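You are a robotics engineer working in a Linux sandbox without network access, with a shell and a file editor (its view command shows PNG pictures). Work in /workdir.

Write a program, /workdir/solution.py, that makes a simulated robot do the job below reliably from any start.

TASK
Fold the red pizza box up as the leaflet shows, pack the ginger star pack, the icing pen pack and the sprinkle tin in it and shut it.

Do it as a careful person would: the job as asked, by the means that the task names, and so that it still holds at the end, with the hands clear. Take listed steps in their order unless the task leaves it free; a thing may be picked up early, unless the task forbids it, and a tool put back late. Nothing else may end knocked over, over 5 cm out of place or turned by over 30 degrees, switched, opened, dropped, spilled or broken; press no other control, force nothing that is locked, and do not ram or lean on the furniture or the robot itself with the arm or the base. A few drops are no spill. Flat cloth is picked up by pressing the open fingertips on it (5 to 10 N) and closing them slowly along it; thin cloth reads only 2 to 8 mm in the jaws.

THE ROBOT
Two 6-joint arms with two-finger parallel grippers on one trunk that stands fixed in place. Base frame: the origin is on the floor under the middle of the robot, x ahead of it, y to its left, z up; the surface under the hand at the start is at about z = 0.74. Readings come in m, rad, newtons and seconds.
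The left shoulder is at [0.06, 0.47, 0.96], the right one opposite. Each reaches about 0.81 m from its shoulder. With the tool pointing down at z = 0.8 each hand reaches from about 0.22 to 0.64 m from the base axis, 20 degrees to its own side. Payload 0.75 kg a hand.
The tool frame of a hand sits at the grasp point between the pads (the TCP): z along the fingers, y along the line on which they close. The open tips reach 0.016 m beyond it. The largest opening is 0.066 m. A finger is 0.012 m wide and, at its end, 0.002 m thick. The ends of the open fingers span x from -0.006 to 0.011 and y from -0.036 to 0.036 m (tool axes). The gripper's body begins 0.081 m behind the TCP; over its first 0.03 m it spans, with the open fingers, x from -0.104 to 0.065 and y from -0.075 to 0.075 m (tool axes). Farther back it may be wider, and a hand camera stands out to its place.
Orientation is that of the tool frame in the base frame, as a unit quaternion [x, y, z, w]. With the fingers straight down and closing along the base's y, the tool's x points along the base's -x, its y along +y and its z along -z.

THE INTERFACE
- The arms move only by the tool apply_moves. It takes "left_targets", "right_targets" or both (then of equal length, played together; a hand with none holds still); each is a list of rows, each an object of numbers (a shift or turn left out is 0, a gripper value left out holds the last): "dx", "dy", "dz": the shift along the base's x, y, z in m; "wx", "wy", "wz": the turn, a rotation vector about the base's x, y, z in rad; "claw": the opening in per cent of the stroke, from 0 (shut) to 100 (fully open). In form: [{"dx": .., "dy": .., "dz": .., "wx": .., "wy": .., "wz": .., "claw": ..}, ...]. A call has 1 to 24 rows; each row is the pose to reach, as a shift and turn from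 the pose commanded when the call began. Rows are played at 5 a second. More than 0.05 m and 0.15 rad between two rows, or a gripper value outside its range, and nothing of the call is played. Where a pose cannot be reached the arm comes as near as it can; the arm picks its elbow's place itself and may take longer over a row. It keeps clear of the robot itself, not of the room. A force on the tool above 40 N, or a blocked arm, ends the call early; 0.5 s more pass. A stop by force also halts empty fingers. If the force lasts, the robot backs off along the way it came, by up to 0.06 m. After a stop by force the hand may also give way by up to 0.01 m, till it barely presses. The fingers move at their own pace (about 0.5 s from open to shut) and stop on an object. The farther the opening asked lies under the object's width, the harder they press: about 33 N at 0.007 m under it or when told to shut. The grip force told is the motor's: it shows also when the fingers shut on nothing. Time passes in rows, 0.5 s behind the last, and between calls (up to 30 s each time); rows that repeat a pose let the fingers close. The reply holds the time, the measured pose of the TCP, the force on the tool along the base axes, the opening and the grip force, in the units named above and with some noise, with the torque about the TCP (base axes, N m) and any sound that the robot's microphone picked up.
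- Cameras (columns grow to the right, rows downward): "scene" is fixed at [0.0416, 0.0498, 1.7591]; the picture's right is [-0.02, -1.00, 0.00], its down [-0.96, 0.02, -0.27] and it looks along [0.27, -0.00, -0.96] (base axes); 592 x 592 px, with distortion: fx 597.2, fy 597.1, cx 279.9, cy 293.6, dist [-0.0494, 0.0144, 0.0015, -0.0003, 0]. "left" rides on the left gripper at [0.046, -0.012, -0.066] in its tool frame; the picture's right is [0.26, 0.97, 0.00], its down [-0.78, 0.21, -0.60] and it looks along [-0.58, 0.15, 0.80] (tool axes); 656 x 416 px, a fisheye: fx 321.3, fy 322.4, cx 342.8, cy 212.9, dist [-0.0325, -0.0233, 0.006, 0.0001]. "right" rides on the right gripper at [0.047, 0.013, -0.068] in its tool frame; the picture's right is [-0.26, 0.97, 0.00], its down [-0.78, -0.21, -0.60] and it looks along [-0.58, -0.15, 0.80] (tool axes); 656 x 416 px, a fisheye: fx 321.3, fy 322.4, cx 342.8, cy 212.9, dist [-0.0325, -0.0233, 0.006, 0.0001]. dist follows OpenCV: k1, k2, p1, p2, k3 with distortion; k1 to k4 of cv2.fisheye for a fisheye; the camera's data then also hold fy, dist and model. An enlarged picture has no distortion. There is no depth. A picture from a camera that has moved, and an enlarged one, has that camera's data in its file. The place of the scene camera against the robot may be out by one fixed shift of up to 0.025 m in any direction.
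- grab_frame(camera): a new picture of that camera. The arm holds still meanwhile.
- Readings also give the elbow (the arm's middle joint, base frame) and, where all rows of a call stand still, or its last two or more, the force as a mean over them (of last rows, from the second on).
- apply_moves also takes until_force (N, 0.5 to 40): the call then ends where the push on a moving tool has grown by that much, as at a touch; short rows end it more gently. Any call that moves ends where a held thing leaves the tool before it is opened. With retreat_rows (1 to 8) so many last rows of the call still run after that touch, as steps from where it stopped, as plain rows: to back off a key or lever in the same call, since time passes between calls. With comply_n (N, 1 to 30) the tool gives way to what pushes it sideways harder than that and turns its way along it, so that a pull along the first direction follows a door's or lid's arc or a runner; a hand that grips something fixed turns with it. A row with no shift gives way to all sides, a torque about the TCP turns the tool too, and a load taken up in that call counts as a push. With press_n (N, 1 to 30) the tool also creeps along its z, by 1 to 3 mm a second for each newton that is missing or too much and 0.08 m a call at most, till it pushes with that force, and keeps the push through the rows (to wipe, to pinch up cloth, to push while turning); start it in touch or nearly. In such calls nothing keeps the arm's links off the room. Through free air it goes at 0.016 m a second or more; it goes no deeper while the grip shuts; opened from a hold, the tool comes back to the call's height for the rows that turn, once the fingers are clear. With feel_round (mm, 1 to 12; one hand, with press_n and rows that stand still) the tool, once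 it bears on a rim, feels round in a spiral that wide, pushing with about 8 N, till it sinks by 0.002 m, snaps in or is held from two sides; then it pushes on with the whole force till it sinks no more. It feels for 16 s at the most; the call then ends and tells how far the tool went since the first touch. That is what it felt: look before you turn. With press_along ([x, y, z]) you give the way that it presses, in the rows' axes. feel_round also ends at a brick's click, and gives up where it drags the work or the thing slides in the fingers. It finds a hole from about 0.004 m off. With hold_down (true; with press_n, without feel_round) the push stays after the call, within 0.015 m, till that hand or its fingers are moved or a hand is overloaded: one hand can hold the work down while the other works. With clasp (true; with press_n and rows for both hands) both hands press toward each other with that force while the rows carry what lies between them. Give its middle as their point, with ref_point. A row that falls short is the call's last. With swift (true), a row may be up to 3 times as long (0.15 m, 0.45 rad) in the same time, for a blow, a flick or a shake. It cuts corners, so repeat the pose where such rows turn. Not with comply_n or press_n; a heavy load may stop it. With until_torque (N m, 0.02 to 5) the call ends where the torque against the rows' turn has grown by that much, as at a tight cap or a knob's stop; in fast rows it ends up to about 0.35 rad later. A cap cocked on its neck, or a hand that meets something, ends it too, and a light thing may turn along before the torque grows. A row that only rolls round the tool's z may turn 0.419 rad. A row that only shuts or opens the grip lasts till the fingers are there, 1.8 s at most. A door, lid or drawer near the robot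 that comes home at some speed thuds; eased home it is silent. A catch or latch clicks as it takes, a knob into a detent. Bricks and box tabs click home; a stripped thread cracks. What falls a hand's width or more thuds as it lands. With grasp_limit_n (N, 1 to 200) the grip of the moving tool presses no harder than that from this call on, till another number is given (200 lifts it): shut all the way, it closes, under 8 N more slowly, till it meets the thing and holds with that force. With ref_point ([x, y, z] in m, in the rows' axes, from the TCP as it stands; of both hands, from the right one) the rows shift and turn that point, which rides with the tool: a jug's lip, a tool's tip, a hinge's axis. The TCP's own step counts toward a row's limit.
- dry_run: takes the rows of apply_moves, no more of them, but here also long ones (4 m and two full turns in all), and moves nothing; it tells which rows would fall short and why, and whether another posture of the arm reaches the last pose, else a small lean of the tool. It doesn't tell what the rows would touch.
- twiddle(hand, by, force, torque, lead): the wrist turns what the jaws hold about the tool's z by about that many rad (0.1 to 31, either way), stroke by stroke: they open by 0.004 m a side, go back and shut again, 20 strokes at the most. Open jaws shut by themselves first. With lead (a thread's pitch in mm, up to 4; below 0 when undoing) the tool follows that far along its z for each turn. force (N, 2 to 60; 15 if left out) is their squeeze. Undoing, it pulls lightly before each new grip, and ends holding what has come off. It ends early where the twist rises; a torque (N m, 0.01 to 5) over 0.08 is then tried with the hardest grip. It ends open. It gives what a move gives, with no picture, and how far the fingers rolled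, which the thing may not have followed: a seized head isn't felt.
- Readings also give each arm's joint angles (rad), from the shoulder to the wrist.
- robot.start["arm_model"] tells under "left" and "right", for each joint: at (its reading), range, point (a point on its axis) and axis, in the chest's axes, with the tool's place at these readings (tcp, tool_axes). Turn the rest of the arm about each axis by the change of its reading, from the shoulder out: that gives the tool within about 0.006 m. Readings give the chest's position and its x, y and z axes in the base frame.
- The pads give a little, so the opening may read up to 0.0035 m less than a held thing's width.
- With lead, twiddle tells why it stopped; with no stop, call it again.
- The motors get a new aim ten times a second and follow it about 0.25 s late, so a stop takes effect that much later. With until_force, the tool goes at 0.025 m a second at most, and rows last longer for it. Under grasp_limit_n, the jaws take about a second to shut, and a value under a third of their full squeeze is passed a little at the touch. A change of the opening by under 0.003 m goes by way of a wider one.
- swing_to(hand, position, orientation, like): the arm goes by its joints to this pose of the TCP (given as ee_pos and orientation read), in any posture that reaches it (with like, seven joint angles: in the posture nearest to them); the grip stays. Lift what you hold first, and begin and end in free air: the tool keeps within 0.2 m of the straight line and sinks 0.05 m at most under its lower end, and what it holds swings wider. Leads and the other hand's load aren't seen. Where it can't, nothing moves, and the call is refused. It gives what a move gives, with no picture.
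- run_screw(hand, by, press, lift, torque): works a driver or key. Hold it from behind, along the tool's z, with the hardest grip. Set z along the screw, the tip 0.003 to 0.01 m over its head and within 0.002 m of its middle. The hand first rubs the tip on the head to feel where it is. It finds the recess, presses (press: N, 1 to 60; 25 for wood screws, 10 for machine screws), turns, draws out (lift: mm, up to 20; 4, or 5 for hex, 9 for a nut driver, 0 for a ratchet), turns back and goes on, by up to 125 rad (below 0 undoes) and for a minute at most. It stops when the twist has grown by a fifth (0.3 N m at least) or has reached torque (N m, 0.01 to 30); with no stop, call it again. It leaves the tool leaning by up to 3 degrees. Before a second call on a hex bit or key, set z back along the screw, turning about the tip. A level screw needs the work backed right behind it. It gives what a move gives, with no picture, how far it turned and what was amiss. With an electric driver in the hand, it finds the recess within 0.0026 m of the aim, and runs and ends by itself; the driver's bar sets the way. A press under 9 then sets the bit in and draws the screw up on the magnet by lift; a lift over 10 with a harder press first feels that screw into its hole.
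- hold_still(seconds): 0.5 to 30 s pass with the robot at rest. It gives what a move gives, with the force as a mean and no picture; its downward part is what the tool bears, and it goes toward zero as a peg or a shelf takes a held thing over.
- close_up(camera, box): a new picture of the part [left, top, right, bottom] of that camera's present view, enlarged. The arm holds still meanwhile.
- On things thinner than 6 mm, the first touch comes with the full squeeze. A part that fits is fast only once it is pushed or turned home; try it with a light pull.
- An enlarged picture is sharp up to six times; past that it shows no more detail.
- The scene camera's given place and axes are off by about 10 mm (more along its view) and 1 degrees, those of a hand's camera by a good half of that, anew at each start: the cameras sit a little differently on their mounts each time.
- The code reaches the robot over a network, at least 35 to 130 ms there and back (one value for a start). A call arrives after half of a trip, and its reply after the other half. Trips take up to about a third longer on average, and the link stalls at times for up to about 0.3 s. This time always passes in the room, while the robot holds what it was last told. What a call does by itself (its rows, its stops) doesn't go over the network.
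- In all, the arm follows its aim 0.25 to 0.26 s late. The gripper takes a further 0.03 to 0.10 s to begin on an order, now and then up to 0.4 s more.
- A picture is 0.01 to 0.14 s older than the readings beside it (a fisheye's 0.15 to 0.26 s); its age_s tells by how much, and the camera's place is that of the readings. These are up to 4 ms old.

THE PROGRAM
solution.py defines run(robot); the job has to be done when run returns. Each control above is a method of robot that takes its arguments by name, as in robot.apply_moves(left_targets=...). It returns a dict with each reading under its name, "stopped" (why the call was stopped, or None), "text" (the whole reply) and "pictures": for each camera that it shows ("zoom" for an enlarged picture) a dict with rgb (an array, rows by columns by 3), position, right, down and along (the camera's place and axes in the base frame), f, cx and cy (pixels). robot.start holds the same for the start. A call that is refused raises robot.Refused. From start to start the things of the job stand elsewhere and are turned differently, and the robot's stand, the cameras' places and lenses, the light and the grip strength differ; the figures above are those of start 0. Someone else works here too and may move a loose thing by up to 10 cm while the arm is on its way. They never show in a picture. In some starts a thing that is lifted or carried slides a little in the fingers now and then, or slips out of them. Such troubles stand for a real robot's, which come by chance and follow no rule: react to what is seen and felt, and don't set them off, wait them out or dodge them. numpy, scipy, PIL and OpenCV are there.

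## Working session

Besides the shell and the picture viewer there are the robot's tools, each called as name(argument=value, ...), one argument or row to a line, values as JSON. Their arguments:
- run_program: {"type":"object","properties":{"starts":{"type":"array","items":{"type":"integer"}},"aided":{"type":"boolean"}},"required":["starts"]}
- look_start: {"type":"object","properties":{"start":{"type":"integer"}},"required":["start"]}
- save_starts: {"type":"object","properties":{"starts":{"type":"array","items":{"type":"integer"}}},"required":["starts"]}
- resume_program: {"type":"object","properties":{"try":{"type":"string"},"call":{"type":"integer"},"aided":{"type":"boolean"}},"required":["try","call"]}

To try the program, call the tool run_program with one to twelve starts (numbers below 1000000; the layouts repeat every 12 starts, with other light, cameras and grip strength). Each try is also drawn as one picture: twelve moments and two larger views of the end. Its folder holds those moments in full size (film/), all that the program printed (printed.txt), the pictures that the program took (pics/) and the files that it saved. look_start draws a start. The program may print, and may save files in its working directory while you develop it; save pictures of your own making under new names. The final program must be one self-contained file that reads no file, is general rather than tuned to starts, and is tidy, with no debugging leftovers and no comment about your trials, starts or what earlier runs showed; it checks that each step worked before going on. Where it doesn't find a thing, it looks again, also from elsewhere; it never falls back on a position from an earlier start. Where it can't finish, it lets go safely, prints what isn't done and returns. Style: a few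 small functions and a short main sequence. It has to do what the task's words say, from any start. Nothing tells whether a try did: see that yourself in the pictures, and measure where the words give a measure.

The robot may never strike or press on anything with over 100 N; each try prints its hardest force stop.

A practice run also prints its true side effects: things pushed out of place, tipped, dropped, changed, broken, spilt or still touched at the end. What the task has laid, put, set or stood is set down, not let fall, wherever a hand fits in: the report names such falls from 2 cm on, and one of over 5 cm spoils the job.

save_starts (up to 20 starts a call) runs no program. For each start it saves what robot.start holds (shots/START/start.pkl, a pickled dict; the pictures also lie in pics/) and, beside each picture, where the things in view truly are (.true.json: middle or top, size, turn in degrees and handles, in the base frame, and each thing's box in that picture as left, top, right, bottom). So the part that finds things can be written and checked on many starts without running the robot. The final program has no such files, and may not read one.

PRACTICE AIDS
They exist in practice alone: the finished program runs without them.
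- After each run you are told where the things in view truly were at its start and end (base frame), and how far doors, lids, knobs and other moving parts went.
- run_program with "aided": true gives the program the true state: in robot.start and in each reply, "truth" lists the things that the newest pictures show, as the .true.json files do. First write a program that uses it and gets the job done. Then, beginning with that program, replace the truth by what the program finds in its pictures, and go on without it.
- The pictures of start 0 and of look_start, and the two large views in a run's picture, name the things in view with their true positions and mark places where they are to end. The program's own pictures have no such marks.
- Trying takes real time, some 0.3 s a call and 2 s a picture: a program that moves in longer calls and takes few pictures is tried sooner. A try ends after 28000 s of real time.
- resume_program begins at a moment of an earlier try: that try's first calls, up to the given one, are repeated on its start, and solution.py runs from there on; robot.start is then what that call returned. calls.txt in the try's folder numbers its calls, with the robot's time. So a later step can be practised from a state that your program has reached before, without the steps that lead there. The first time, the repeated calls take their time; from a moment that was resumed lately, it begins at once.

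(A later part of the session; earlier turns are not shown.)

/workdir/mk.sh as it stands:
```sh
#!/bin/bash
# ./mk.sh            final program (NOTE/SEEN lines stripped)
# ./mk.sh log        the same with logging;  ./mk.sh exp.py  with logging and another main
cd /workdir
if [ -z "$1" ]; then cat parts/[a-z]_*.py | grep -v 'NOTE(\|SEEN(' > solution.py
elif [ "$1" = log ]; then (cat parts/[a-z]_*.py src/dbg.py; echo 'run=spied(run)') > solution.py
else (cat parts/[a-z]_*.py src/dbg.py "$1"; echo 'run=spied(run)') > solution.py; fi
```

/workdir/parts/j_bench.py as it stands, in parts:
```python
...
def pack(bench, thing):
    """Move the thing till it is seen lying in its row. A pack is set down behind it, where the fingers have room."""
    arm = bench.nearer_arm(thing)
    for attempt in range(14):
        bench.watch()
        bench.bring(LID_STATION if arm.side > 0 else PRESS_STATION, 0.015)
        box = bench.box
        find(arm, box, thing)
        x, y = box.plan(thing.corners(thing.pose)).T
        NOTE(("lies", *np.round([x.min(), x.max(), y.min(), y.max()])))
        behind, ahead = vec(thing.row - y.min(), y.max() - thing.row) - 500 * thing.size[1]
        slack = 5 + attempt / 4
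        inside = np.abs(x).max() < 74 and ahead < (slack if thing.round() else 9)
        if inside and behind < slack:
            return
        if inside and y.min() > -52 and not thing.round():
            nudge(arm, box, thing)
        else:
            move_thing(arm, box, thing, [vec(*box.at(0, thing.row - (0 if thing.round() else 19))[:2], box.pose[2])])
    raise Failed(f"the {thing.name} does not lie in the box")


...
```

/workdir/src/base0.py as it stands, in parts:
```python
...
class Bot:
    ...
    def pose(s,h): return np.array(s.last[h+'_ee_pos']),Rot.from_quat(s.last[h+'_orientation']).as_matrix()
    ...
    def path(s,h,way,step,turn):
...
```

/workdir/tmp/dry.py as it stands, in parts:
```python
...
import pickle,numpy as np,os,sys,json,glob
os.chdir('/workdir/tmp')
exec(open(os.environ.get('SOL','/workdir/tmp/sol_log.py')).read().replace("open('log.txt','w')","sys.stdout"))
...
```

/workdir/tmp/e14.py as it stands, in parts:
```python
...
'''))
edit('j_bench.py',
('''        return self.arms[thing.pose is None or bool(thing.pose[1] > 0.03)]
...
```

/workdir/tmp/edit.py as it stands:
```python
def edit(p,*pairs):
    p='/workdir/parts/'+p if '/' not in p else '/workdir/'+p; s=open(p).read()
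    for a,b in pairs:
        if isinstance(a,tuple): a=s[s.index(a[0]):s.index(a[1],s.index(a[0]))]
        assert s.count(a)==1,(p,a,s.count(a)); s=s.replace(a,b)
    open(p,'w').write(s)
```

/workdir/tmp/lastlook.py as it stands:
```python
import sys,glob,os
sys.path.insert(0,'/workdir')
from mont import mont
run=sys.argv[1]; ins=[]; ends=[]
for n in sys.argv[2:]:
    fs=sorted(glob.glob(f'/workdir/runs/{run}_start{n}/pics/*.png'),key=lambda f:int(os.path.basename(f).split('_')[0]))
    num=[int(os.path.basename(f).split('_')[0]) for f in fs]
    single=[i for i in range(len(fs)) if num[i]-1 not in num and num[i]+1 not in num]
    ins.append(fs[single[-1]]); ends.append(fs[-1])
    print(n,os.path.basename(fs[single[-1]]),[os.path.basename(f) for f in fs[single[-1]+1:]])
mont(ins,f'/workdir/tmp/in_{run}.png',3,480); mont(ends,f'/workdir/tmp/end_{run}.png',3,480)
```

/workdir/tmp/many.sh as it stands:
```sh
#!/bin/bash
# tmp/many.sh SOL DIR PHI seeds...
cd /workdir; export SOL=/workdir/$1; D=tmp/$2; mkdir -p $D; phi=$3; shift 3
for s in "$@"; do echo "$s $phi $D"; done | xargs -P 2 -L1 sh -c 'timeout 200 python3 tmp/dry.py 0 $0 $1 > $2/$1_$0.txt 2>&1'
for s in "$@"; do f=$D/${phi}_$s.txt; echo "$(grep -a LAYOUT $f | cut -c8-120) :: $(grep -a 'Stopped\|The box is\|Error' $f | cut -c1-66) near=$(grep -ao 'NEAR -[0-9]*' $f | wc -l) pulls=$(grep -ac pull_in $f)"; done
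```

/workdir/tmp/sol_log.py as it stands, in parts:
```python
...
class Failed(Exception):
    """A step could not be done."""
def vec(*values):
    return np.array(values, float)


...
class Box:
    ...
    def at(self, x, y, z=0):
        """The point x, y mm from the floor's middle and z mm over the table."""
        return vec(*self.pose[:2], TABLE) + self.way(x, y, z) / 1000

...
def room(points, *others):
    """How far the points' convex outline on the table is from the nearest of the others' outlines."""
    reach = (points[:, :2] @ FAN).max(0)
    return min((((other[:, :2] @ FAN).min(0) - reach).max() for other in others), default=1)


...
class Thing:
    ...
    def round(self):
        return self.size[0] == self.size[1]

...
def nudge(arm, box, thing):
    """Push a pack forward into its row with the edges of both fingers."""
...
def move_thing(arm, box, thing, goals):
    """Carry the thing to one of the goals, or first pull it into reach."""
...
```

```bash
cd /workdir; cat > tmp/e15.py <<'EOF'
import sys; sys.path.insert(0,'/workdir/tmp')
from edit import edit
edit('j_bench.py',
('''    """Move the thing till it is seen lying in its row. A pack is set down behind it, where the fingers have room."""
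''','''    """Move the thing till it is seen lying in its row. A pack is set down behind it, where the fingers have room.
    If one hand cannot get there, the other takes over."""
'''),
(('''        if inside and y.min() > -52''','''    raise Failed(f"the {thing.name} does not lie'''),
'''        goal = vec(*box.at(0, thing.row - (0 if thing.round() else 19))[:2], box.pose[2])
        try:
            if inside and y.min() > -52 and not thing.round():
                nudge(arm, box, thing)
            else:
                move_thing(arm, box, thing, [goal])
        except Failed:
            arm = arm.other
'''))
EOF
python3 tmp/e15.py; awk 'length>120' parts/*.py; ./mk.sh log; cp solution.py tmp/sol_log.py; cp tmp/final_v12.py solution.py
tmp/many.sh tmp/sol_log.py drA -44 1 2 4 5 6 13 17 18 19 20 21 22; tmp/many.sh tmp/sol_log.py drA 0 1 2 3 4 5 6 7 8 9 10 11 12;  for n in 0 8; do python3 tmp/dry.py $n | tail -4 | tr '\n' ' '; echo; done; FAR=0,.85,.3,40 python3 tmp/dry.py 7 | grep -av '^     ' | tail -12 | cut -c1-200
```

```text
['1', '-44'] edge 0.24 foot 0.65 (0.36 -0.25 154) (0.67 -0.18 92) (0.58 -0.02 98) (0.52 0.07 -20) :: The box is folded, packed and shut. near=0 pulls=4
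['2', '-44'] edge 0.21 foot 0.65 (0.38 -0.29 120) (0.66 -0.19 -34) (0.54 0.04 57) (0.45 0.07 76) :: The box is folded, packed and shut. near=0 pulls=3
['4', '-44'] edge 0.28 foot 0.73 (0.45 -0.34 119) (0.70 -0.20 81) (0.55 -0.07 -4) (0.61 0.04 6) :: The box is folded, packed and shut. near=0 pulls=4
['5', '-44'] edge 0.27 foot 0.67 (0.38 -0.32 127) (0.65 -0.18 124) (0.60 0.08 22) (0.60 -0.04 125) :: The box is folded, packed and shut. near=0 pulls=4
['6', '-44'] edge 0.24 foot 0.63 (0.39 -0.25 131) (0.67 -0.25 132) (0.58 0.06 34) (0.52 0.12 -19) :: Stopped, because the icing pen pack does not lie in the box. Not d near=0 pulls=3
['13', '-44'] edge 0.27 foot 0.70 (0.41 -0.34 126) (0.67 -0.15 55) (0.59 0.07 14) (0.58 0.14 75) :: The box is folded, packed and shut. near=2 pulls=5
['17', '-44'] edge 0.27 foot 0.66 (0.37 -0.35 131) (0.69 -0.18 66) (0.54 -0.12 136) (0.49 0.02 58) :: Stopped, because the ear stays at 0 degrees. Not done: the ears, t near=0 pulls=1
['18', '-44'] edge 0.22 foot 0.64 (0.39 -0.22 119) (0.69 -0.22 89) (0.55 0.07 98) (0.43 0.06 27) :: The box is folded, packed and shut. near=0 pulls=2
['19', '-44'] edge 0.23 foot 0.64 (0.36 -0.25 118) (0.62 -0.12 93) (0.62 0.06 53) (0.54 0.14 50) :: The box is folded, packed and shut. near=0 pulls=4
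['20', '-44'] edge 0.21 foot 0.56 (0.32 -0.25 137) (0.59 -0.14 134) (0.50 0.00 -31) (0.50 0.14 102) :: Stopped, because the ear stays at 0 degrees. Not done: the ears, t near=0 pulls=0
['21', '-44'] edge 0.26 foot 0.69 (0.42 -0.30 120) (0.68 -0.18 -13) (0.59 -0.07 -41) (0.57 0.11 84) :: The box is folded, packed and shut. near=0 pulls=3
['22', '-44'] edge 0.22 foot 0.64 (0.32 -0.26 142) (0.64 -0.09 65) (0.49 0.03 15) (0.48 0.10 111) :: The box is folded, packed and shut. near=0 pulls=1
['1', '0'] edge 0.24 foot 0.72 (0.53 0.00 152) (0.58 0.28 149) (0.41 0.30 5) (0.30 0.28 37) :: The box is folded, packed and shut. near=0 pulls=0
['2', '0'] edge 0.21 foot 0.63 (0.38 -0.08 205) (0.59 0.34 34) (0.32 0.25 118) (0.41 0.33 70) :: The box is folded, packed and shut. near=0 pulls=0
['3', '0'] edge 0.19 foot 0.60 (0.36 -0.03 204) (0.51 0.28 86) (0.32 0.34 20) (0.28 0.20 175) :: The box is folded, packed and shut. near=0 pulls=0
['4', '0'] edge 0.28 foot 0.77 (0.49 -0.08 218) (0.66 0.27 144) (0.41 0.37 98) (0.47 0.38 32) :: The box is folded, packed and shut. near=0 pulls=0
['5', '0'] edge 0.27 foot 0.68 (0.53 -0.06 181) (0.57 0.27 74) (0.37 0.21 180) (0.46 0.37 152) :: The box is folded, packed and shut. near=0 pulls=0
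['6', '0'] edge 0.24 foot 0.68 (0.42 -0.05 170) (0.67 0.32 121) (0.39 0.33 22) (0.29 0.36 2) :: The box is folded, packed and shut. near=0 pulls=0
['7', '0'] edge 0.25 foot 0.76 (0.53 -0.07 202) (0.59 0.37 1) (0.40 0.25 46) (0.45 0.35 112) :: The box is folded, packed and shut. near=0 pulls=0
['8', '0'] edge 0.22 foot 0.69 (0.52 -0.01 165) (0.63 0.27 79) (0.38 0.22 86) (0.30 0.25 33) :: The box is folded, packed and shut. near=0 pulls=1
['9', '0'] edge 0.27 foot 0.69 (0.44 -0.01 188) (0.67 0.37 155) (0.51 0.39 141) (0.36 0.33 54) :: The box is folded, packed and shut. near=0 pulls=0
['10', '0'] edge 0.28 foot 0.68 (0.44 -0.08 206) (0.65 0.23 124) (0.52 0.26 104) (0.44 0.36 168) :: The box is folded, packed and shut. near=0 pulls=0
['11', '0'] edge 0.20 foot 0.61 (0.41 -0.09 188) (0.52 0.38 13) (0.32 0.38 112) (0.28 0.23 142) :: The box is folded, packed and shut. near=0 pulls=0
['12', '0'] edge 0.21 foot 0.69 (0.50 -0.07 155) (0.56 0.24 121) (0.33 0.37 154) (0.25 0.30 19) :: The box is folded, packed and shut. near=0 pulls=0
The box is folded, packed and shut.  END t2196 real6     845 calls 2196.099999999998 
The box is folded, packed and shut.  END t2545 real12     1000 calls 2545.400000000005 
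EXC Failed('the hands cannot get there')
 => #65 t2169 q0.90 400 60 0 
 [goal 0.405 -0.125 0]carry_box => #66 t2193 q0.90 405 -125 0 
 [saw 1] [lies 384 506 368 482]
pull_in [c -0.5]
EXC Failed('the hands cannot get there')

EXC Failed('the ginger star pack does not lie in the box')
Stopped, because the ginger star pack does not lie in the box. Not done: packing, shutting the lid.

END t2210 real7    
846 calls 2210.199999999998
```

```bash
cd /workdir; ./mk.sh; python3 -m py_compile solution.py; diff solution.py tmp/final_v12.py; cp -r parts parts_v13; cp solution.py tmp/final_v13.py
```

```text
854,857d853
<     def moved_in(self, pose, depth):
<         """The nearest pose that lies at least this far in from the near edge."""
<         return pose + vec(*self.inward, 0) * max(depth - self.depth(pose), 0)
< 
869c865
<         poses = self.moved_in(wish, depth) + SHIFTS
---
>         poses = wish + vec(*self.inward, 0) * max(depth - self.depth(wish), 0) + SHIFTS
1455d1450
<         arm.watching = True
1521,1523c1516,1517
<     """The thing's pose after a pull toward the middle of the arm's reach that keeps it off the table's edge."""
<     pose = thing.pose + 0.045 * unit(vec(0.35, 0.3 * arm.side, thing.pose[2]) - thing.pose)
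<     return arm.table.moved_in(pose, 0.05)
---
>     """The thing's pose after a pull toward the middle of the arm's reach."""
>     return thing.pose + 0.045 * unit(vec(0.35, 0.3 * arm.side, thing.pose[2]) - thing.pose)
1598,1599c1592
<         """The arm on the thing's side; for a thing not seen yet, the left unless the table is turned away from it."""
<         return self.arms[bool(self.table.inward[1] > -0.5 if thing.pose is None else thing.pose[1] > 0.03)]
---
>         return self.arms[thing.pose is None or bool(thing.pose[1] > 0.03)]
1725,1726c1718
<     """Move the thing till it is seen lying in its row. A pack is set down behind it, where the fingers have room.
<     If one hand cannot get there, the other takes over."""
---
>     """Move the thing till it is seen lying in its row. A pack is set down behind it, where the fingers have room."""
1739,1746c1731,1734
<         goal = vec(*box.at(0, thing.row - (0 if thing.round() else 19))[:2], box.pose[2])
<         try:
<             if inside and y.min() > -52 and not thing.round():
<                 nudge(arm, box, thing)
<             else:
<                 move_thing(arm, box, thing, [goal])
<         except Failed:
<             arm = arm.other
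---
>         if inside and y.min() > -52 and not thing.round():
>             nudge(arm, box, thing)
>         else:
>             move_thing(arm, box, thing, [vec(*box.at(0, thing.row - (0 if thing.round() else 19))[:2], box.pose[2])])
```

run_program(
  starts=[144,145,146,147,148,149,150,151,152,153,154,155],
  aided=false,
)

```text
start 144: the program ran to its end; ended at 2400 s after 1108 calls; force stops 0; side effects: none; picture: runs/061_start144/film.png
truly, at the start (base frame, m): red pizza box middle [0.315, -0.044, 0.741], turned -179.0 degrees; ginger star pack middle [0.548, 0.277, 0.753], turned -11.0 degrees; red pizza box inside top [0.315, -0.046, 0.743], turned -179.0 degrees; icing pen pack middle [0.316, 0.277, 0.75], turned -98.0 degrees; sprinkle tin middle [0.231, 0.228, 0.753], turned -39.0 degrees; red pizza box right side middle [0.206, -0.046, 0.741], turned to -0.0 degrees (shut 90.0, open 0.0); red pizza box inner wall middle [0.311, 0.129, 0.741], turned to -0.0 degrees (shut 90.0, open 0.0); red pizza box front wall middle [0.312, 0.069, 0.741], turned to -0.0 degrees (shut 90.0, open 0.0); red pizza box back wall middle [0.317, -0.157, 0.741], turned to -0.0 degrees (shut 90.0, open 0.0); red pizza box right front ear middle [0.204, 0.066, 0.741], turned to -0.0 degrees (shut 90.0, open 0.0); red pizza box right back ear middle [0.209, -0.159, 0.741], turned to 0.0 degrees (shut 90.0, open 0.0); red pizza box left side middle [0.423, -0.041, 0.741], turned to -0.0 degrees (shut 90.0, open 0.0); red pizza box wall top middle [0.311, 0.099, 0.741], turned to -0.0 degrees (shut 90.0, open 0.0); red pizza box left front ear middle [0.42, 0.071, 0.741], turned to -0.0 degrees (shut 90.0, open 0.0); red pizza box left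 back ear middle [0.425, -0.154, 0.741], turned to 0.0 degrees (shut 90.0, open 0.0); red pizza box lid middle [0.32, -0.265, 0.741], turned to 0.0 degrees (shut 90.0, open 0.0)
truly, at the end (base frame, m): red pizza box middle [0.392, 0.079, 0.741], turned -179.0 degrees; red pizza box inside top [0.392, 0.077, 0.743], turned -179.0 degrees; red pizza box wall top middle [0.391, 0.162, 0.795], turned to 90.4 degrees (shut 90.0, open 0.0); red pizza box front wall middle [0.391, 0.166, 0.768], turned to 89.5 degrees (shut 90.0, open 0.0); red pizza box lid flap middle [0.391, 0.154, 0.772], turned to 87.3 degrees (shut 90.0, open 0.0); red pizza box right side middle [0.31, 0.078, 0.768], turned to 90.4 degrees (shut 90.0, open 0.0); red pizza box right lid wing middle [0.317, 0.074, 0.774], turned to 97.1 degrees (shut 90.0, open 0.0); red pizza box lid middle [0.392, 0.072, 0.794], turned to 92.4 degrees (shut 90.0, open 0.0); red pizza box left side middle [0.473, 0.079, 0.768], turned to 89.8 degrees (shut 90.0, open 0.0)
truly, parts that move: red pizza box right side turns from 90 (shut) to 0 (open) degrees: -0 at the start, -0 to 154.1 on the way, 90.4 at the end; red pizza box inner wall turns from 90 (shut) to 0 (open) degrees: -0 at the start, -0.1 to 111.3 on the way, 88.8 at the end; red pizza box front wall turns from 90 (shut) to 0 (open) degrees: -0 at the start, -0.1 to 90.5 on the way, 89.5 at the end; red pizza box back wall turns from 90 (shut) to 0 (open) degrees: -0 at the start, -1 to 90.5 on the way, 87.7 at the end; red pizza box right front ear turns from 90 (shut) to 0 (open) degrees: -0 at the start, -50.9 to 165.5 on the way, 89.6 at the end; red pizza box right back ear turns from 90 (shut) to 0 (open) degrees: 0 at the start, -51.3 to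 163.7 on the way, 90.3 at the end; red pizza box left side turns from 90 (shut) to 0 (open) degrees: -0 at the start, -0 to 151.2 on the way, 89.8 at the end; red pizza box wall top turns from 90 (shut) to 0 (open) degrees: -0 at the start, -0.2 to 97.1 on the way, 90.4 at the end
The box is folded, packed and shut.

start 145: the program ran to its end; ended at 2346 s after 1115 calls; force stops 1, the hardest at 40 N; side effects: none; picture: runs/061_start145/film.png
truly, at the start (base frame, m): red pizza box middle [0.404, -0.022, 0.741], turned -171.0 degrees; ginger star pack middle [0.613, 0.357, 0.753], turned 110.0 degrees; red pizza box inside top [0.404, -0.024, 0.743], turned -171.0 degrees; icing pen pack middle [0.491, 0.359, 0.75], turned -100.0 degrees; sprinkle tin middle [0.314, 0.254, 0.753], turned 58.0 degrees; red pizza box right side middle [0.297, -0.039, 0.741], turned to -0.0 degrees (shut 90.0, open 0.0); red pizza box right back ear middle [0.315, -0.15, 0.741], turned to 0.0 degrees (shut 90.0, open 0.0); red pizza box back wall middle [0.422, -0.134, 0.741], turned to -0.0 degrees (shut 90.0, open 0.0); red pizza box right front ear middle [0.279, 0.072, 0.741], turned to -0.0 degrees (shut 90.0, open 0.0); red pizza box front wall middle [0.386, 0.09, 0.741], turned to -0.0 degrees (shut 90.0, open 0.0); red pizza box inner wall middle [0.376, 0.148, 0.741], turned to -0.0 degrees (shut 90.0, open 0.0); red pizza box left side middle [0.511, -0.005, 0.741], turned to -0.0 degrees (shut 90.0, open 0.0); red pizza box wall top middle [0.381, 0.119, 0.741], turned to -0.0 degrees (shut 90.0, open 0.0); red pizza box left back ear middle [0.528, -0.116, 0.741], turned to 0.0 degrees (shut 90.0, open 0.0); red pizza box right lid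 wing middle [0.343, -0.259, 0.741], turned to 0.0 degrees (shut 90.0, open 0.0); red pizza box lid middle [0.439, -0.24, 0.741], turned to 0.0 degrees (shut 90.0, open 0.0)
truly, at the end (base frame, m): red pizza box middle [0.396, 0.069, 0.741], turned -180.0 degrees; red pizza box inside top [0.396, 0.067, 0.743], turned -180.0 degrees; red pizza box wall top middle [0.395, 0.152, 0.794], turned to 90.8 degrees (shut 90.0, open 0.0); red pizza box front wall middle [0.395, 0.156, 0.768], turned to 89.5 degrees (shut 90.0, open 0.0); red pizza box lid flap middle [0.396, 0.144, 0.776], turned to 88.5 degrees (shut 90.0, open 0.0); red pizza box right lid wing middle [0.319, 0.065, 0.776], turned to 91.2 degrees (shut 90.0, open 0.0); red pizza box right side middle [0.315, 0.068, 0.768], turned to 89.9 degrees (shut 90.0, open 0.0); red pizza box lid middle [0.396, 0.062, 0.796], turned to 91.0 degrees (shut 90.0, open 0.0); red pizza box left side middle [0.478, 0.069, 0.768], turned to 90.1 degrees (shut 90.0, open 0.0)
truly, parts that move: red pizza box right side turns from 90 (shut) to 0 (open) degrees: -0 at the start, -0 to 151.7 on the way, 89.9 at the end; red pizza box right back ear turns from 90 (shut) to 0 (open) degrees: 0 at the start, -42.5 to 163.7 on the way, 90.6 at the end; red pizza box back wall turns from 90 (shut) to 0 (open) degrees: -0 at the start, -1.1 to 90.5 on the way, 87.6 at the end; red pizza box right front ear turns from 90 (shut) to 0 (open) degrees: -0 at the start, -42.1 to 167.1 on the way, 89.6 at the end; red pizza box front wall turns from 90 (shut) to 0 (open) degrees: -0 at the start, -0.1 to 90.5 on the way, 89.5 at the end; red pizza box inner wall turns from 90 (shut) to 0 (open) degrees: -0 at the start, -0.1 to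 100.7 on the way, 88.5 at the end; red pizza box left side turns from 90 (shut) to 0 (open) degrees: -0 at the start, -0 to 159.7 on the way, 90.1 at the end; red pizza box wall top turns from 90 (shut) to 0 (open) degrees: -0 at the start, -0.2 to 95.6 on the way, 90.8 at the end
The box is folded, packed and shut.

start 146: the program ran to its end; ended at 2379 s after 1121 calls; force stops 0; side effects: none; picture: runs/061_start146/film.png
truly, at the start (base frame, m): red pizza box middle [0.4, -0.038, 0.742], turned -159.0 degrees; ginger star pack middle [0.544, 0.254, 0.753], turned 81.0 degrees; red pizza box inside top [0.4, -0.04, 0.743], turned -159.0 degrees; icing pen pack middle [0.452, 0.254, 0.75], turned -88.0 degrees; sprinkle tin middle [0.369, 0.246, 0.753], turned 172.0 degrees; red pizza box right front ear middle [0.259, 0.028, 0.741], turned to 0.0 degrees (shut 90.0, open 0.0); red pizza box right side middle [0.299, -0.077, 0.742], turned to 0.0 degrees (shut 90.0, open 0.0); red pizza box front wall middle [0.359, 0.067, 0.741], turned to 0.0 degrees (shut 90.0, open 0.0); red pizza box wall top middle [0.349, 0.095, 0.741], turned to 0.0 degrees (shut 90.0, open 0.0); red pizza box inner wall middle [0.338, 0.123, 0.741], turned to 0.0 degrees (shut 90.0, open 0.0); red pizza box right back ear middle [0.339, -0.182, 0.742], turned to 0.0 degrees (shut 90.0, open 0.0); red pizza box left front ear middle [0.46, 0.105, 0.741], turned to 0.0 degrees (shut 90.0, open 0.0); red pizza box back wall middle [0.44, -0.144, 0.742], turned to -0.0 degrees (shut 90.0, open 0.0); red pizza box left side middle [0.501, 0.0, 0.742], turned to 0.0 degrees (shut 90.0, open 0.0); red pizza box left back ear middle [0.541, -0.105, 0.742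], turned to 0.0 degrees (shut 90.0, open 0.0); red pizza box right lid wing middle [0.389, -0.283, 0.742], turned to 0.0 degrees (shut 90.0, open 0.0)
truly, at the end (base frame, m): red pizza box middle [0.393, 0.067, 0.741], turned -178.0 degrees; red pizza box inside top [0.393, 0.066, 0.743], turned -178.0 degrees; red pizza box wall top middle [0.391, 0.151, 0.795], turned to 90.3 degrees (shut 90.0, open 0.0); red pizza box front wall middle [0.39, 0.154, 0.768], turned to 89.5 degrees (shut 90.0, open 0.0); red pizza box lid flap middle [0.391, 0.143, 0.775], turned to 88.4 degrees (shut 90.0, open 0.0); red pizza box inner wall middle [0.391, 0.147, 0.768], turned to 89.0 degrees (shut 90.0, open 0.0); red pizza box right lid wing middle [0.318, 0.062, 0.775], turned to 96.3 degrees (shut 90.0, open 0.0); red pizza box right side middle [0.311, 0.065, 0.768], turned to 89.8 degrees (shut 90.0, open 0.0); red pizza box lid middle [0.393, 0.06, 0.796], turned to 91.2 degrees (shut 90.0, open 0.0); red pizza box left side middle [0.474, 0.07, 0.768], turned to 89.6 degrees (shut 90.0, open 0.0); red pizza box right back ear middle [0.343, -0.016, 0.768], turned to 91.8 degrees (shut 90.0, open 0.0)
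truly, parts that move: red pizza box right front ear turns from 90 (shut) to 0 (open) degrees: 0 at the start, -47.2 to 164.8 on the way, 89.6 at the end; red pizza box right side turns from 90 (shut) to 0 (open) degrees: 0 at the start, 0 to 153.1 on the way, 89.8 at the end; red pizza box front wall turns from 90 (shut) to 0 (open) degrees: 0 at the start, -0.1 to 90.5 on the way, 89.5 at the end; red pizza box wall top turns from 90 (shut) to 0 (open) degrees: 0 at the start, -0.2 to 97.2 on the way, 90.3 at the end; red pizza box inner wall turns from 90 (shut) to 0 (open) degrees: 0 at the start, -0.1 to 110.1 on the way, 89 at the end; red pizza box right back ear turns from 90 (shut) to 0 (open) degrees: 0 at the start, -47.5 to 165.1 on the way, 91.8 at the end; red pizza box left front ear turns from 90 (shut) to 0 (open) degrees: 0 at the start, -35.4 to 164.4 on the way, 89.6 at the end; red pizza box back wall turns from 90 (shut) to 0 (open) degrees: -0 at the start, -0.5 to 90.6 on the way, 87.7 at the end
The box is folded, packed and shut.

start 147: the program ran to its end; ended at 2149 s after 1002 calls; force stops 1, the hardest at 40 N; side effects: none; picture: runs/061_start147/film.png
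truly, at the start (base frame, m): red pizza box middle [0.384, -0.041, 0.741], turned -149.0 degrees; ginger star pack middle [0.553, 0.266, 0.753], turned -147.0 degrees; red pizza box inside top [0.385, -0.043, 0.743], turned -149.0 degrees; icing pen pack middle [0.414, 0.316, 0.75], turned -27.0 degrees; sprinkle tin middle [0.292, 0.272, 0.753], turned 170.0 degrees; red pizza box front wall middle [0.326, 0.056, 0.741], turned to -0.0 degrees (shut 90.0, open 0.0); red pizza box right side middle [0.291, -0.097, 0.741], turned to -0.0 degrees (shut 90.0, open 0.0); red pizza box wall top middle [0.311, 0.082, 0.741], turned to -0.0 degrees (shut 90.0, open 0.0); red pizza box right front ear middle [0.234, 0.0, 0.741], turned to -0.0 degrees (shut 90.0, open 0.0); red pizza box left side middle [0.477, 0.014, 0.741], turned to -0.0 degrees (shut 90.0, open 0.0); red pizza box inner wall middle [0.296, 0.107, 0.741], turned to -0.0 degrees (shut 90.0, open 0.0); red pizza box left front ear middle [0.419, 0.111, 0.741], turned to -0.0 degrees (shut 90.0, open 0.0); red pizza box back wall middle [0.442, -0.139, 0.741], turned to -0.0 degrees (shut 90.0, open 0.0); red pizza box right back ear middle [0.349, -0.193, 0.741], turned to 0.0 degrees (shut 90.0, open 0.0); red pizza box left back ear middle [0.535, -0.083, 0.741], turned to 0.0 degrees (shut 90.0, open 0.0); red pizza box lid middle [0.497, -0.231, 0.741], turned to 0.0 degrees (shut 90.0, open 0.0)
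truly, at the end (base frame, m): red pizza box middle [0.395, 0.072, 0.741], turned -179.0 degrees; ginger star pack middle [0.393, 0.108, 0.756], turned -178.0 degrees; red pizza box inside top [0.395, 0.07, 0.743], turned -179.0 degrees; red pizza box wall top middle [0.393, 0.155, 0.794], turned to 92.5 degrees (shut 90.0, open 0.0); red pizza box front wall middle [0.393, 0.158, 0.768], turned to 89.5 degrees (shut 90.0, open 0.0); red pizza box lid flap middle [0.393, 0.147, 0.775], turned to 88.0 degrees (shut 90.0, open 0.0); red pizza box right lid wing middle [0.318, 0.067, 0.775], turned to 91.2 degrees (shut 90.0, open 0.0); red pizza box right side middle [0.313, 0.07, 0.768], turned to 89.9 degrees (shut 90.0, open 0.0); red pizza box lid middle [0.395, 0.064, 0.796], turned to 91.7 degrees (shut 90.0, open 0.0); red pizza box left side middle [0.477, 0.073, 0.768], turned to 89.7 degrees (shut 90.0, open 0.0); red pizza box right back ear middle [0.344, -0.013, 0.768], turned to 89.7 degrees (shut 90.0, open 0.0)
truly, parts that move: red pizza box front wall turns from 90 (shut) to 0 (open) degrees: -0 at the start, -0.1 to 90.5 on the way, 89.5 at the end; red pizza box right side turns from 90 (shut) to 0 (open) degrees: -0 at the start, -0 to 151.6 on the way, 89.9 at the end; red pizza box wall top turns from 90 (shut) to 0 (open) degrees: -0 at the start, -0.2 to 97.5 on the way, 92.5 at the end; red pizza box right front ear turns from 90 (shut) to 0 (open) degrees: -0 at the start, -41.6 to 165.4 on the way, 89.6 at the end; red pizza box left side turns from 90 (shut) to 0 (open) degrees: -0 at the start, -0 to 160.4 on the way, 89.7 at the end; red pizza box inner wall turns from 90 (shut) to 0 (open) degrees: -0 at the start, -0.1 to 99.4 on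 the way, 86.7 at the end; red pizza box left front ear turns from 90 (shut) to 0 (open) degrees: -0 at the start, -70.9 to 163.9 on the way, 89.6 at the end; red pizza box back wall turns from 90 (shut) to 0 (open) degrees: -0 at the start, -0.5 to 90.5 on the way, 87.6 at the end
The box is folded, packed and shut.

start 148: the program ran to its end; ended at 2333 s after 1094 calls; force stops 0; side effects: none; picture: runs/061_start148/film.png
truly, at the start (base frame, m): red pizza box middle [0.502, -0.028, 0.741], turned -179.0 degrees; ginger star pack middle [0.563, 0.31, 0.753], turned -33.0 degrees; red pizza box inside top [0.502, -0.03, 0.743], turned -179.0 degrees; icing pen pack middle [0.384, 0.37, 0.75], turned 95.0 degrees; sprinkle tin middle [0.35, 0.214, 0.753], turned -160.0 degrees; red pizza box right side middle [0.394, -0.029, 0.741], turned to -0.0 degrees (shut 90.0, open 0.0); red pizza box right back ear middle [0.395, -0.142, 0.741], turned to 0.0 degrees (shut 90.0, open 0.0); red pizza box right front ear middle [0.393, 0.083, 0.741], turned to -0.0 degrees (shut 90.0, open 0.0); red pizza box back wall middle [0.503, -0.141, 0.741], turned to -0.0 degrees (shut 90.0, open 0.0); red pizza box front wall middle [0.501, 0.085, 0.741], turned to -0.0 degrees (shut 90.0, open 0.0); red pizza box wall top middle [0.5, 0.115, 0.741], turned to -0.0 degrees (shut 90.0, open 0.0); red pizza box right lid wing middle [0.406, -0.254, 0.741], turned to 0.0 degrees (shut 90.0, open 0.0); red pizza box inner wall middle [0.5, 0.145, 0.741], turned to -0.0 degrees (shut 90.0, open 0.0); red pizza box left side middle [0.61, -0.027, 0.741], turned to -0.0 degrees (shut 90.0, open 0.0); red pizza box lid middle [0.504, -0.249, 0.741],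 turned to 0.0 degrees (shut 90.0, open 0.0); red pizza box left back ear middle [0.611, -0.139, 0.741], turned to 0.0 degrees (shut 90.0, open 0.0)
truly, at the end (base frame, m): red pizza box middle [0.41, 0.065, 0.741], turned 180.0 degrees; red pizza box inside top [0.41, 0.064, 0.743], turned 180.0 degrees; red pizza box wall top middle [0.41, 0.149, 0.795], turned to 89.9 degrees (shut 90.0, open 0.0); red pizza box front wall middle [0.41, 0.152, 0.768], turned to 89.5 degrees (shut 90.0, open 0.0); red pizza box lid flap middle [0.41, 0.141, 0.777], turned to 88.8 degrees (shut 90.0, open 0.0); red pizza box right lid wing middle [0.334, 0.062, 0.776], turned to 92.9 degrees (shut 90.0, open 0.0); red pizza box right side middle [0.329, 0.066, 0.768], turned to 90.8 degrees (shut 90.0, open 0.0); red pizza box lid middle [0.41, 0.058, 0.797], turned to 90.7 degrees (shut 90.0, open 0.0); red pizza box left side middle [0.492, 0.065, 0.768], turned to 89.3 degrees (shut 90.0, open 0.0)
truly, parts that move: red pizza box right side turns from 90 (shut) to 0 (open) degrees: -0 at the start, -0 to 154.4 on the way, 90.8 at the end; red pizza box right back ear turns from 90 (shut) to 0 (open) degrees: 0 at the start, -52.1 to 164 on the way, 91.8 at the end; red pizza box right front ear turns from 90 (shut) to 0 (open) degrees: -0 at the start, -51.8 to 166.7 on the way, 89.6 at the end; red pizza box back wall turns from 90 (shut) to 0 (open) degrees: -0 at the start, -0.8 to 90.6 on the way, 87.7 at the end; red pizza box front wall turns from 90 (shut) to 0 (open) degrees: -0 at the start, -0.1 to 90.5 on the way, 89.5 at the end; red pizza box wall top turns from 90 (shut) to 0 (open) degrees: -0 at the start, -0.3 to 97.8 on the way, 89.9 at the end; red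 pizza box right lid wing turns from 90 (shut) to 0 (open) degrees: 0 at the start, 0 to 156.2 on the way, 92.9 at the end; red pizza box inner wall turns from 90 (shut) to 0 (open) degrees: -0 at the start, -0.1 to 110.1 on the way, 89.4 at the end
The box is folded, packed and shut.

start 149: the program ran to its end; ended at 2665 s after 1233 calls; force stops 1, the hardest at 40 N; side effects: none; picture: runs/061_start149/film.png
truly, at the start (base frame, m): red pizza box middle [0.438, -0.076, 0.741], turned 159.0 degrees; ginger star pack middle [0.558, 0.371, 0.753], turned 36.0 degrees; red pizza box inside top [0.437, -0.078, 0.743], turned 159.0 degrees; icing pen pack middle [0.328, 0.369, 0.75], turned 20.0 degrees; sprinkle tin middle [0.514, 0.26, 0.753], turned -82.0 degrees; red pizza box right side middle [0.337, -0.038, 0.741], turned to -0.0 degrees (shut 90.0, open 0.0); red pizza box right back ear middle [0.297, -0.144, 0.741], turned to 0.0 degrees (shut 90.0, open 0.0); red pizza box right front ear middle [0.376, 0.067, 0.741], turned to -0.0 degrees (shut 90.0, open 0.0); red pizza box back wall middle [0.398, -0.182, 0.741], turned to -0.0 degrees (shut 90.0, open 0.0); red pizza box right lid wing middle [0.268, -0.252, 0.741], turned to 0.0 degrees (shut 90.0, open 0.0); red pizza box front wall middle [0.478, 0.03, 0.741], turned to -0.0 degrees (shut 90.0, open 0.0); red pizza box lid middle [0.36, -0.283, 0.741], turned to 0.0 degrees (shut 90.0, open 0.0); red pizza box wall top middle [0.488, 0.058, 0.741], turned to -0.0 degrees (shut 90.0, open 0.0); red pizza box inner wall middle [0.498, 0.085, 0.741], turned to -0.0 degrees (shut 90.0, open 0.0); red pizza box left side middle [0.539, -0.114, 0.741], turned to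 -0.0 degrees (shut 90.0, open 0.0); red pizza box left back ear middle [0.5, -0.22, 0.741], turned to 0.0 degrees (shut 90.0, open 0.0)
truly, at the end (base frame, m): red pizza box middle [0.398, 0.074, 0.741], turned -180.0 degrees; red pizza box inside top [0.398, 0.072, 0.743], turned -180.0 degrees; red pizza box wall top middle [0.397, 0.157, 0.794], turned to 90.7 degrees (shut 90.0, open 0.0); red pizza box front wall middle [0.397, 0.161, 0.768], turned to 89.5 degrees (shut 90.0, open 0.0); red pizza box lid flap middle [0.397, 0.149, 0.774], turned to 87.9 degrees (shut 90.0, open 0.0); red pizza box right lid wing middle [0.323, 0.07, 0.775], turned to 96.1 degrees (shut 90.0, open 0.0); red pizza box right side middle [0.316, 0.073, 0.768], turned to 90.0 degrees (shut 90.0, open 0.0); red pizza box lid middle [0.398, 0.067, 0.795], turned to 91.8 degrees (shut 90.0, open 0.0); red pizza box left side middle [0.479, 0.074, 0.768], turned to 89.8 degrees (shut 90.0, open 0.0)
truly, parts that move: red pizza box right side turns from 90 (shut) to 0 (open) degrees: -0 at the start, -0 to 155.9 on the way, 90 at the end; red pizza box right back ear turns from 90 (shut) to 0 (open) degrees: 0 at the start, -57.4 to 164.9 on the way, 91.5 at the end; red pizza box right front ear turns from 90 (shut) to 0 (open) degrees: -0 at the start, -57 to 164 on the way, 89.6 at the end; red pizza box back wall turns from 90 (shut) to 0 (open) degrees: -0 at the start, -0.6 to 90.5 on the way, 87.7 at the end; red pizza box right lid wing turns from 90 (shut) to 0 (open) degrees: 0 at the start, 0 to 161.4 on the way, 96.1 at the end; red pizza box front wall turns from 90 (shut) to 0 (open) degrees: -0 at the start, -0.1 to 90.5 on the way, 89.5 at the end; red pizza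 box lid turns from 90 (shut) to 0 (open) degrees: 0 at the start, -1 to 91.8 on the way, 91.8 at the end; red pizza box wall top turns from 90 (shut) to 0 (open) degrees: -0 at the start, -0.2 to 97.6 on the way, 90.7 at the end
The box is folded, packed and shut.

start 150: the program ran to its end; ended at 2277 s after 1057 calls; force stops 0; side effects: none; picture: runs/061_start150/film.png
truly, at the start (base frame, m): red pizza box middle [0.462, -0.006, 0.741], turned 158.0 degrees; ginger star pack middle [0.604, 0.327, 0.753], turned 57.0 degrees; red pizza box inside top [0.461, -0.007, 0.743], turned 158.0 degrees; icing pen pack middle [0.462, 0.302, 0.75], turned 149.0 degrees; sprinkle tin middle [0.34, 0.28, 0.753], turned 26.0 degrees; red pizza box right side middle [0.361, 0.034, 0.741], turned to -0.0 degrees (shut 90.0, open 0.0); red pizza box right back ear middle [0.32, -0.071, 0.741], turned to 0.0 degrees (shut 90.0, open 0.0); red pizza box right front ear middle [0.402, 0.139, 0.741], turned to -0.0 degrees (shut 90.0, open 0.0); red pizza box back wall middle [0.42, -0.111, 0.741], turned to -0.0 degrees (shut 90.0, open 0.0); red pizza box right lid wing middle [0.288, -0.179, 0.741], turned to 0.0 degrees (shut 90.0, open 0.0); red pizza box front wall middle [0.503, 0.1, 0.741], turned to -0.0 degrees (shut 90.0, open 0.0); red pizza box lid middle [0.38, -0.211, 0.741], turned to 0.0 degrees (shut 90.0, open 0.0); red pizza box wall top middle [0.514, 0.128, 0.741], turned to -0.0 degrees (shut 90.0, open 0.0); red pizza box inner wall middle [0.525, 0.155, 0.741], turned to -0.0 degrees (shut 90.0, open 0.0); red pizza box left side middle [0.562, -0.045, 0.741], turned to -0.0 degrees (shut 90.0, open 0.0); red pizza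 box left back ear middle [0.521, -0.15, 0.741], turned to 0.0 degrees (shut 90.0, open 0.0)
truly, at the end (base frame, m): red pizza box middle [0.398, 0.078, 0.741], turned -180.0 degrees; red pizza box inside top [0.398, 0.077, 0.743], turned -180.0 degrees; red pizza box wall top middle [0.397, 0.162, 0.795], turned to 89.7 degrees (shut 90.0, open 0.0); red pizza box front wall middle [0.397, 0.165, 0.768], turned to 89.5 degrees (shut 90.0, open 0.0); red pizza box lid flap middle [0.397, 0.154, 0.775], turned to 88.2 degrees (shut 90.0, open 0.0); red pizza box inner wall middle [0.397, 0.158, 0.768], turned to 89.5 degrees (shut 90.0, open 0.0); red pizza box right lid wing middle [0.321, 0.075, 0.775], turned to 91.8 degrees (shut 90.0, open 0.0); red pizza box right side middle [0.316, 0.078, 0.768], turned to 89.9 degrees (shut 90.0, open 0.0); red pizza box lid middle [0.398, 0.071, 0.796], turned to 91.4 degrees (shut 90.0, open 0.0); red pizza box left side middle [0.479, 0.079, 0.768], turned to 90.0 degrees (shut 90.0, open 0.0)
truly, parts that move: red pizza box right side turns from 90 (shut) to 0 (open) degrees: -0 at the start, -0 to 153.8 on the way, 89.9 at the end; red pizza box right back ear turns from 90 (shut) to 0 (open) degrees: 0 at the start, -50.1 to 163.9 on the way, 90.9 at the end; red pizza box right front ear turns from 90 (shut) to 0 (open) degrees: -0 at the start, -49.7 to 164.6 on the way, 89.6 at the end; red pizza box back wall turns from 90 (shut) to 0 (open) degrees: -0 at the start, -0.6 to 90.5 on the way, 87.7 at the end; red pizza box right lid wing turns from 90 (shut) to 0 (open) degrees: 0 at the start, 0 to 154.4 on the way, 91.8 at the end; red pizza box front wall turns from 90 (shut) to 0 (open) degrees: -0 at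 the start, -0.1 to 90.5 on the way, 89.5 at the end; red pizza box lid turns from 90 (shut) to 0 (open) degrees: 0 at the start, -1.1 to 91.4 on the way, 91.4 at the end; red pizza box wall top turns from 90 (shut) to 0 (open) degrees: -0 at the start, -0.2 to 97.5 on the way, 89.7 at the end
The box is folded, packed and shut.

start 151: the program ran to its end; ended at 2974 s after 1364 calls; force stops 0; side effects: none; picture: runs/061_start151/film.png
truly, at the start (base frame, m): red pizza box middle [0.446, -0.072, 0.741], turned 169.0 degrees; ginger star pack middle [0.693, 0.25, 0.753], turned 75.0 degrees; red pizza box inside top [0.446, -0.073, 0.743], turned 169.0 degrees; icing pen pack middle [0.541, 0.273, 0.75], turned -53.0 degrees; sprinkle tin middle [0.38, 0.269, 0.753], turned -17.0 degrees; red pizza box right side middle [0.34, -0.051, 0.741], turned to -0.0 degrees (shut 90.0, open 0.0); red pizza box right front ear middle [0.361, 0.059, 0.741], turned to -0.0 degrees (shut 90.0, open 0.0); red pizza box inner wall middle [0.479, 0.098, 0.741], turned to -0.0 degrees (shut 90.0, open 0.0); red pizza box right back ear middle [0.319, -0.162, 0.741], turned to 0.0 degrees (shut 90.0, open 0.0); red pizza box wall top middle [0.473, 0.069, 0.741], turned to -0.0 degrees (shut 90.0, open 0.0); red pizza box front wall middle [0.467, 0.039, 0.741], turned to -0.0 degrees (shut 90.0, open 0.0); red pizza box back wall middle [0.424, -0.183, 0.741], turned to -0.0 degrees (shut 90.0, open 0.0); red pizza box right lid wing middle [0.307, -0.274, 0.741], turned to 0.0 degrees (shut 90.0, open 0.0); red pizza box left side middle [0.552, -0.092, 0.741], turned to -0.0 degrees (shut 90.0, open 0.0); red pizza box left front ear middle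 [0.573, 0.018, 0.741], turned to -0.0 degrees (shut 90.0, open 0.0); red pizza box lid middle [0.404, -0.289, 0.741], turned to 0.0 degrees (shut 90.0, open 0.0)
truly, at the end (base frame, m): red pizza box middle [0.4, 0.069, 0.741], turned -178.0 degrees; red pizza box inside top [0.4, 0.068, 0.743], turned -178.0 degrees; red pizza box wall top middle [0.397, 0.153, 0.794], turned to 91.6 degrees (shut 90.0, open 0.0); red pizza box front wall middle [0.397, 0.156, 0.768], turned to 89.5 degrees (shut 90.0, open 0.0); red pizza box lid flap middle [0.397, 0.145, 0.778], turned to 88.9 degrees (shut 90.0, open 0.0); red pizza box right lid wing middle [0.325, 0.063, 0.777], turned to 95.6 degrees (shut 90.0, open 0.0); red pizza box lid middle [0.401, 0.062, 0.797], turned to 90.5 degrees (shut 90.0, open 0.0); red pizza box right side middle [0.319, 0.066, 0.768], turned to 90.8 degrees (shut 90.0, open 0.0); red pizza box left side middle [0.482, 0.073, 0.768], turned to 90.2 degrees (shut 90.0, open 0.0)
truly, parts that move: red pizza box right side turns from 90 (shut) to 0 (open) degrees: -0 at the start, -0 to 154.7 on the way, 90.8 at the end; red pizza box right front ear turns from 90 (shut) to 0 (open) degrees: -0 at the start, -52.9 to 165 on the way, 89.6 at the end; red pizza box inner wall turns from 90 (shut) to 0 (open) degrees: -0 at the start, -0.1 to 109.1 on the way, 87.6 at the end; red pizza box right back ear turns from 90 (shut) to 0 (open) degrees: 0 at the start, -53.3 to 164.9 on the way, 91.8 at the end; red pizza box wall top turns from 90 (shut) to 0 (open) degrees: -0 at the start, -0.2 to 93.2 on the way, 91.6 at the end; red pizza box front wall turns from 90 (shut) to 0 (open) degrees: -0 at the start, -0.1 to 90.5 on the way,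 89.5 at the end; red pizza box back wall turns from 90 (shut) to 0 (open) degrees: -0 at the start, -1.2 to 90.5 on the way, 87.6 at the end; red pizza box right lid wing turns from 90 (shut) to 0 (open) degrees: 0 at the start, 0 to 160.4 on the way, 95.6 at the end
The box is folded, packed and shut.

start 152: the program ran to its end; ended at 91 s after 58 calls; force stops 0; side effects: none; picture: runs/061_start152/film.png
truly, at the start (base frame, m): red pizza box middle [0.422, -0.311, 0.741], turned 130.0 degrees; ginger star pack middle [0.634, -0.083, 0.753], turned 172.0 degrees; red pizza box inside top [0.421, -0.312, 0.743], turned 130.0 degrees; icing pen pack middle [0.435, -0.067, 0.75], turned 125.0 degrees; sprinkle tin middle [0.508, -0.017, 0.753], turned 161.0 degrees; red pizza box right side middle [0.353, -0.228, 0.741], turned to -0.0 degrees (shut 90.0, open 0.0); red pizza box right back ear middle [0.266, -0.3, 0.741], turned to 0.0 degrees (shut 90.0, open 0.0); red pizza box back wall middle [0.335, -0.383, 0.741], turned to -0.0 degrees (shut 90.0, open 0.0); red pizza box right front ear middle [0.44, -0.156, 0.741], turned to -0.0 degrees (shut 90.0, open 0.0); red pizza box front wall middle [0.509, -0.239, 0.741], turned to -0.0 degrees (shut 90.0, open 0.0); red pizza box wall top middle [0.532, -0.22, 0.741], turned to -0.0 degrees (shut 90.0, open 0.0); red pizza box left side middle [0.491, -0.394, 0.741], turned to -0.0 degrees (shut 90.0, open 0.0); red pizza box left back ear middle [0.404, -0.466, 0.741], turned to 0.0 degrees (shut 90.0, open 0.0); red pizza box inner wall middle [0.555, -0.201, 0.741], turned to -0.0 degrees (shut 90.0, open 0.0); red pizza box right lid wing middle [0.187, -0.379, 0.741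], turned to 0.0 degrees (shut 90.0, open 0.0); red pizza box lid middle [0.252, -0.452, 0.741], turned to 0.0 degrees (shut 90.0, open 0.0)
truly, at the end (base frame, m): red pizza box middle [0.422, -0.311, 0.741], turned 130.0 degrees; ginger star pack middle [0.634, -0.083, 0.753], turned 172.0 degrees; red pizza box inside top [0.421, -0.312, 0.743], turned 130.0 degrees; icing pen pack middle [0.435, -0.067, 0.75], turned 125.0 degrees; sprinkle tin middle [0.508, -0.017, 0.753], turned 161.0 degrees; red pizza box back wall middle [0.335, -0.383, 0.741], turned to -0.0 degrees (shut 90.0, open 0.0); red pizza box lid middle [0.252, -0.452, 0.741], turned to 0.0 degrees (shut 90.0, open 0.0); red pizza box right back ear middle [0.266, -0.3, 0.741], turned to 0.0 degrees (shut 90.0, open 0.0); red pizza box right lid wing middle [0.187, -0.379, 0.741], turned to 0.0 degrees (shut 90.0, open 0.0); red pizza box left back ear middle [0.404, -0.466, 0.741], turned to 0.0 degrees (shut 90.0, open 0.0); red pizza box left lid wing middle [0.311, -0.53, 0.741], turned to 0.0 degrees (shut 90.0, open 0.0); red pizza box lid flap middle [0.172, -0.518, 0.741], turned to 0.0 degrees (shut 90.0, open 0.0); leaflet middle [0.534, -0.526, 0.873], turned -137.0 degrees; red pizza box right side middle [0.353, -0.228, 0.741], turned to -0.0 degrees (shut 90.0, open 0.0); red pizza box left side middle [0.491, -0.394, 0.741], turned to -0.0 degrees (shut 90.0, open 0.0); red pizza box front wall middle [0.509, -0.239, 0.741], turned to -0.0 degrees (shut 90.0, open 0.0)
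truly, parts that move: red pizza box right side turns from 90 (shut) to 0 (open) degrees: -0 at the start, -0 to -0 on the way, -0 at the end; red pizza box right back ear turns from 90 (shut) to 0 (open) degrees: 0 at the start, 0 to 0 on the way, 0 at the end; red pizza box back wall turns from 90 (shut) to 0 (open) degrees: -0 at the start, -0 to -0 on the way, -0 at the end; red pizza box right front ear turns from 90 (shut) to 0 (open) degrees: -0 at the start, -0 to -0 on the way, -0 at the end; red pizza box front wall turns from 90 (shut) to 0 (open) degrees: -0 at the start, -0 to -0 on the way, -0 at the end; red pizza box wall top turns from 90 (shut) to 0 (open) degrees: -0 at the start, -0 to -0 on the way, -0 at the end; red pizza box left side turns from 90 (shut) to 0 (open) degrees: -0 at the start, -0 to -0 on the way, -0 at the end; red pizza box left back ear turns from 90 (shut) to 0 (open) degrees: 0 at the start, 0 to 0 on the way, 0 at the end
Stopped, because the flat box was not found. Not done: finding the box, the sides, the ears, the front wall, the lid's wings and flap, packing, shutting the lid.

start 153: the program ran to its end; ended at 2447 s after 1142 calls; force stops 0; side effects: none; picture: runs/061_start153/film.png
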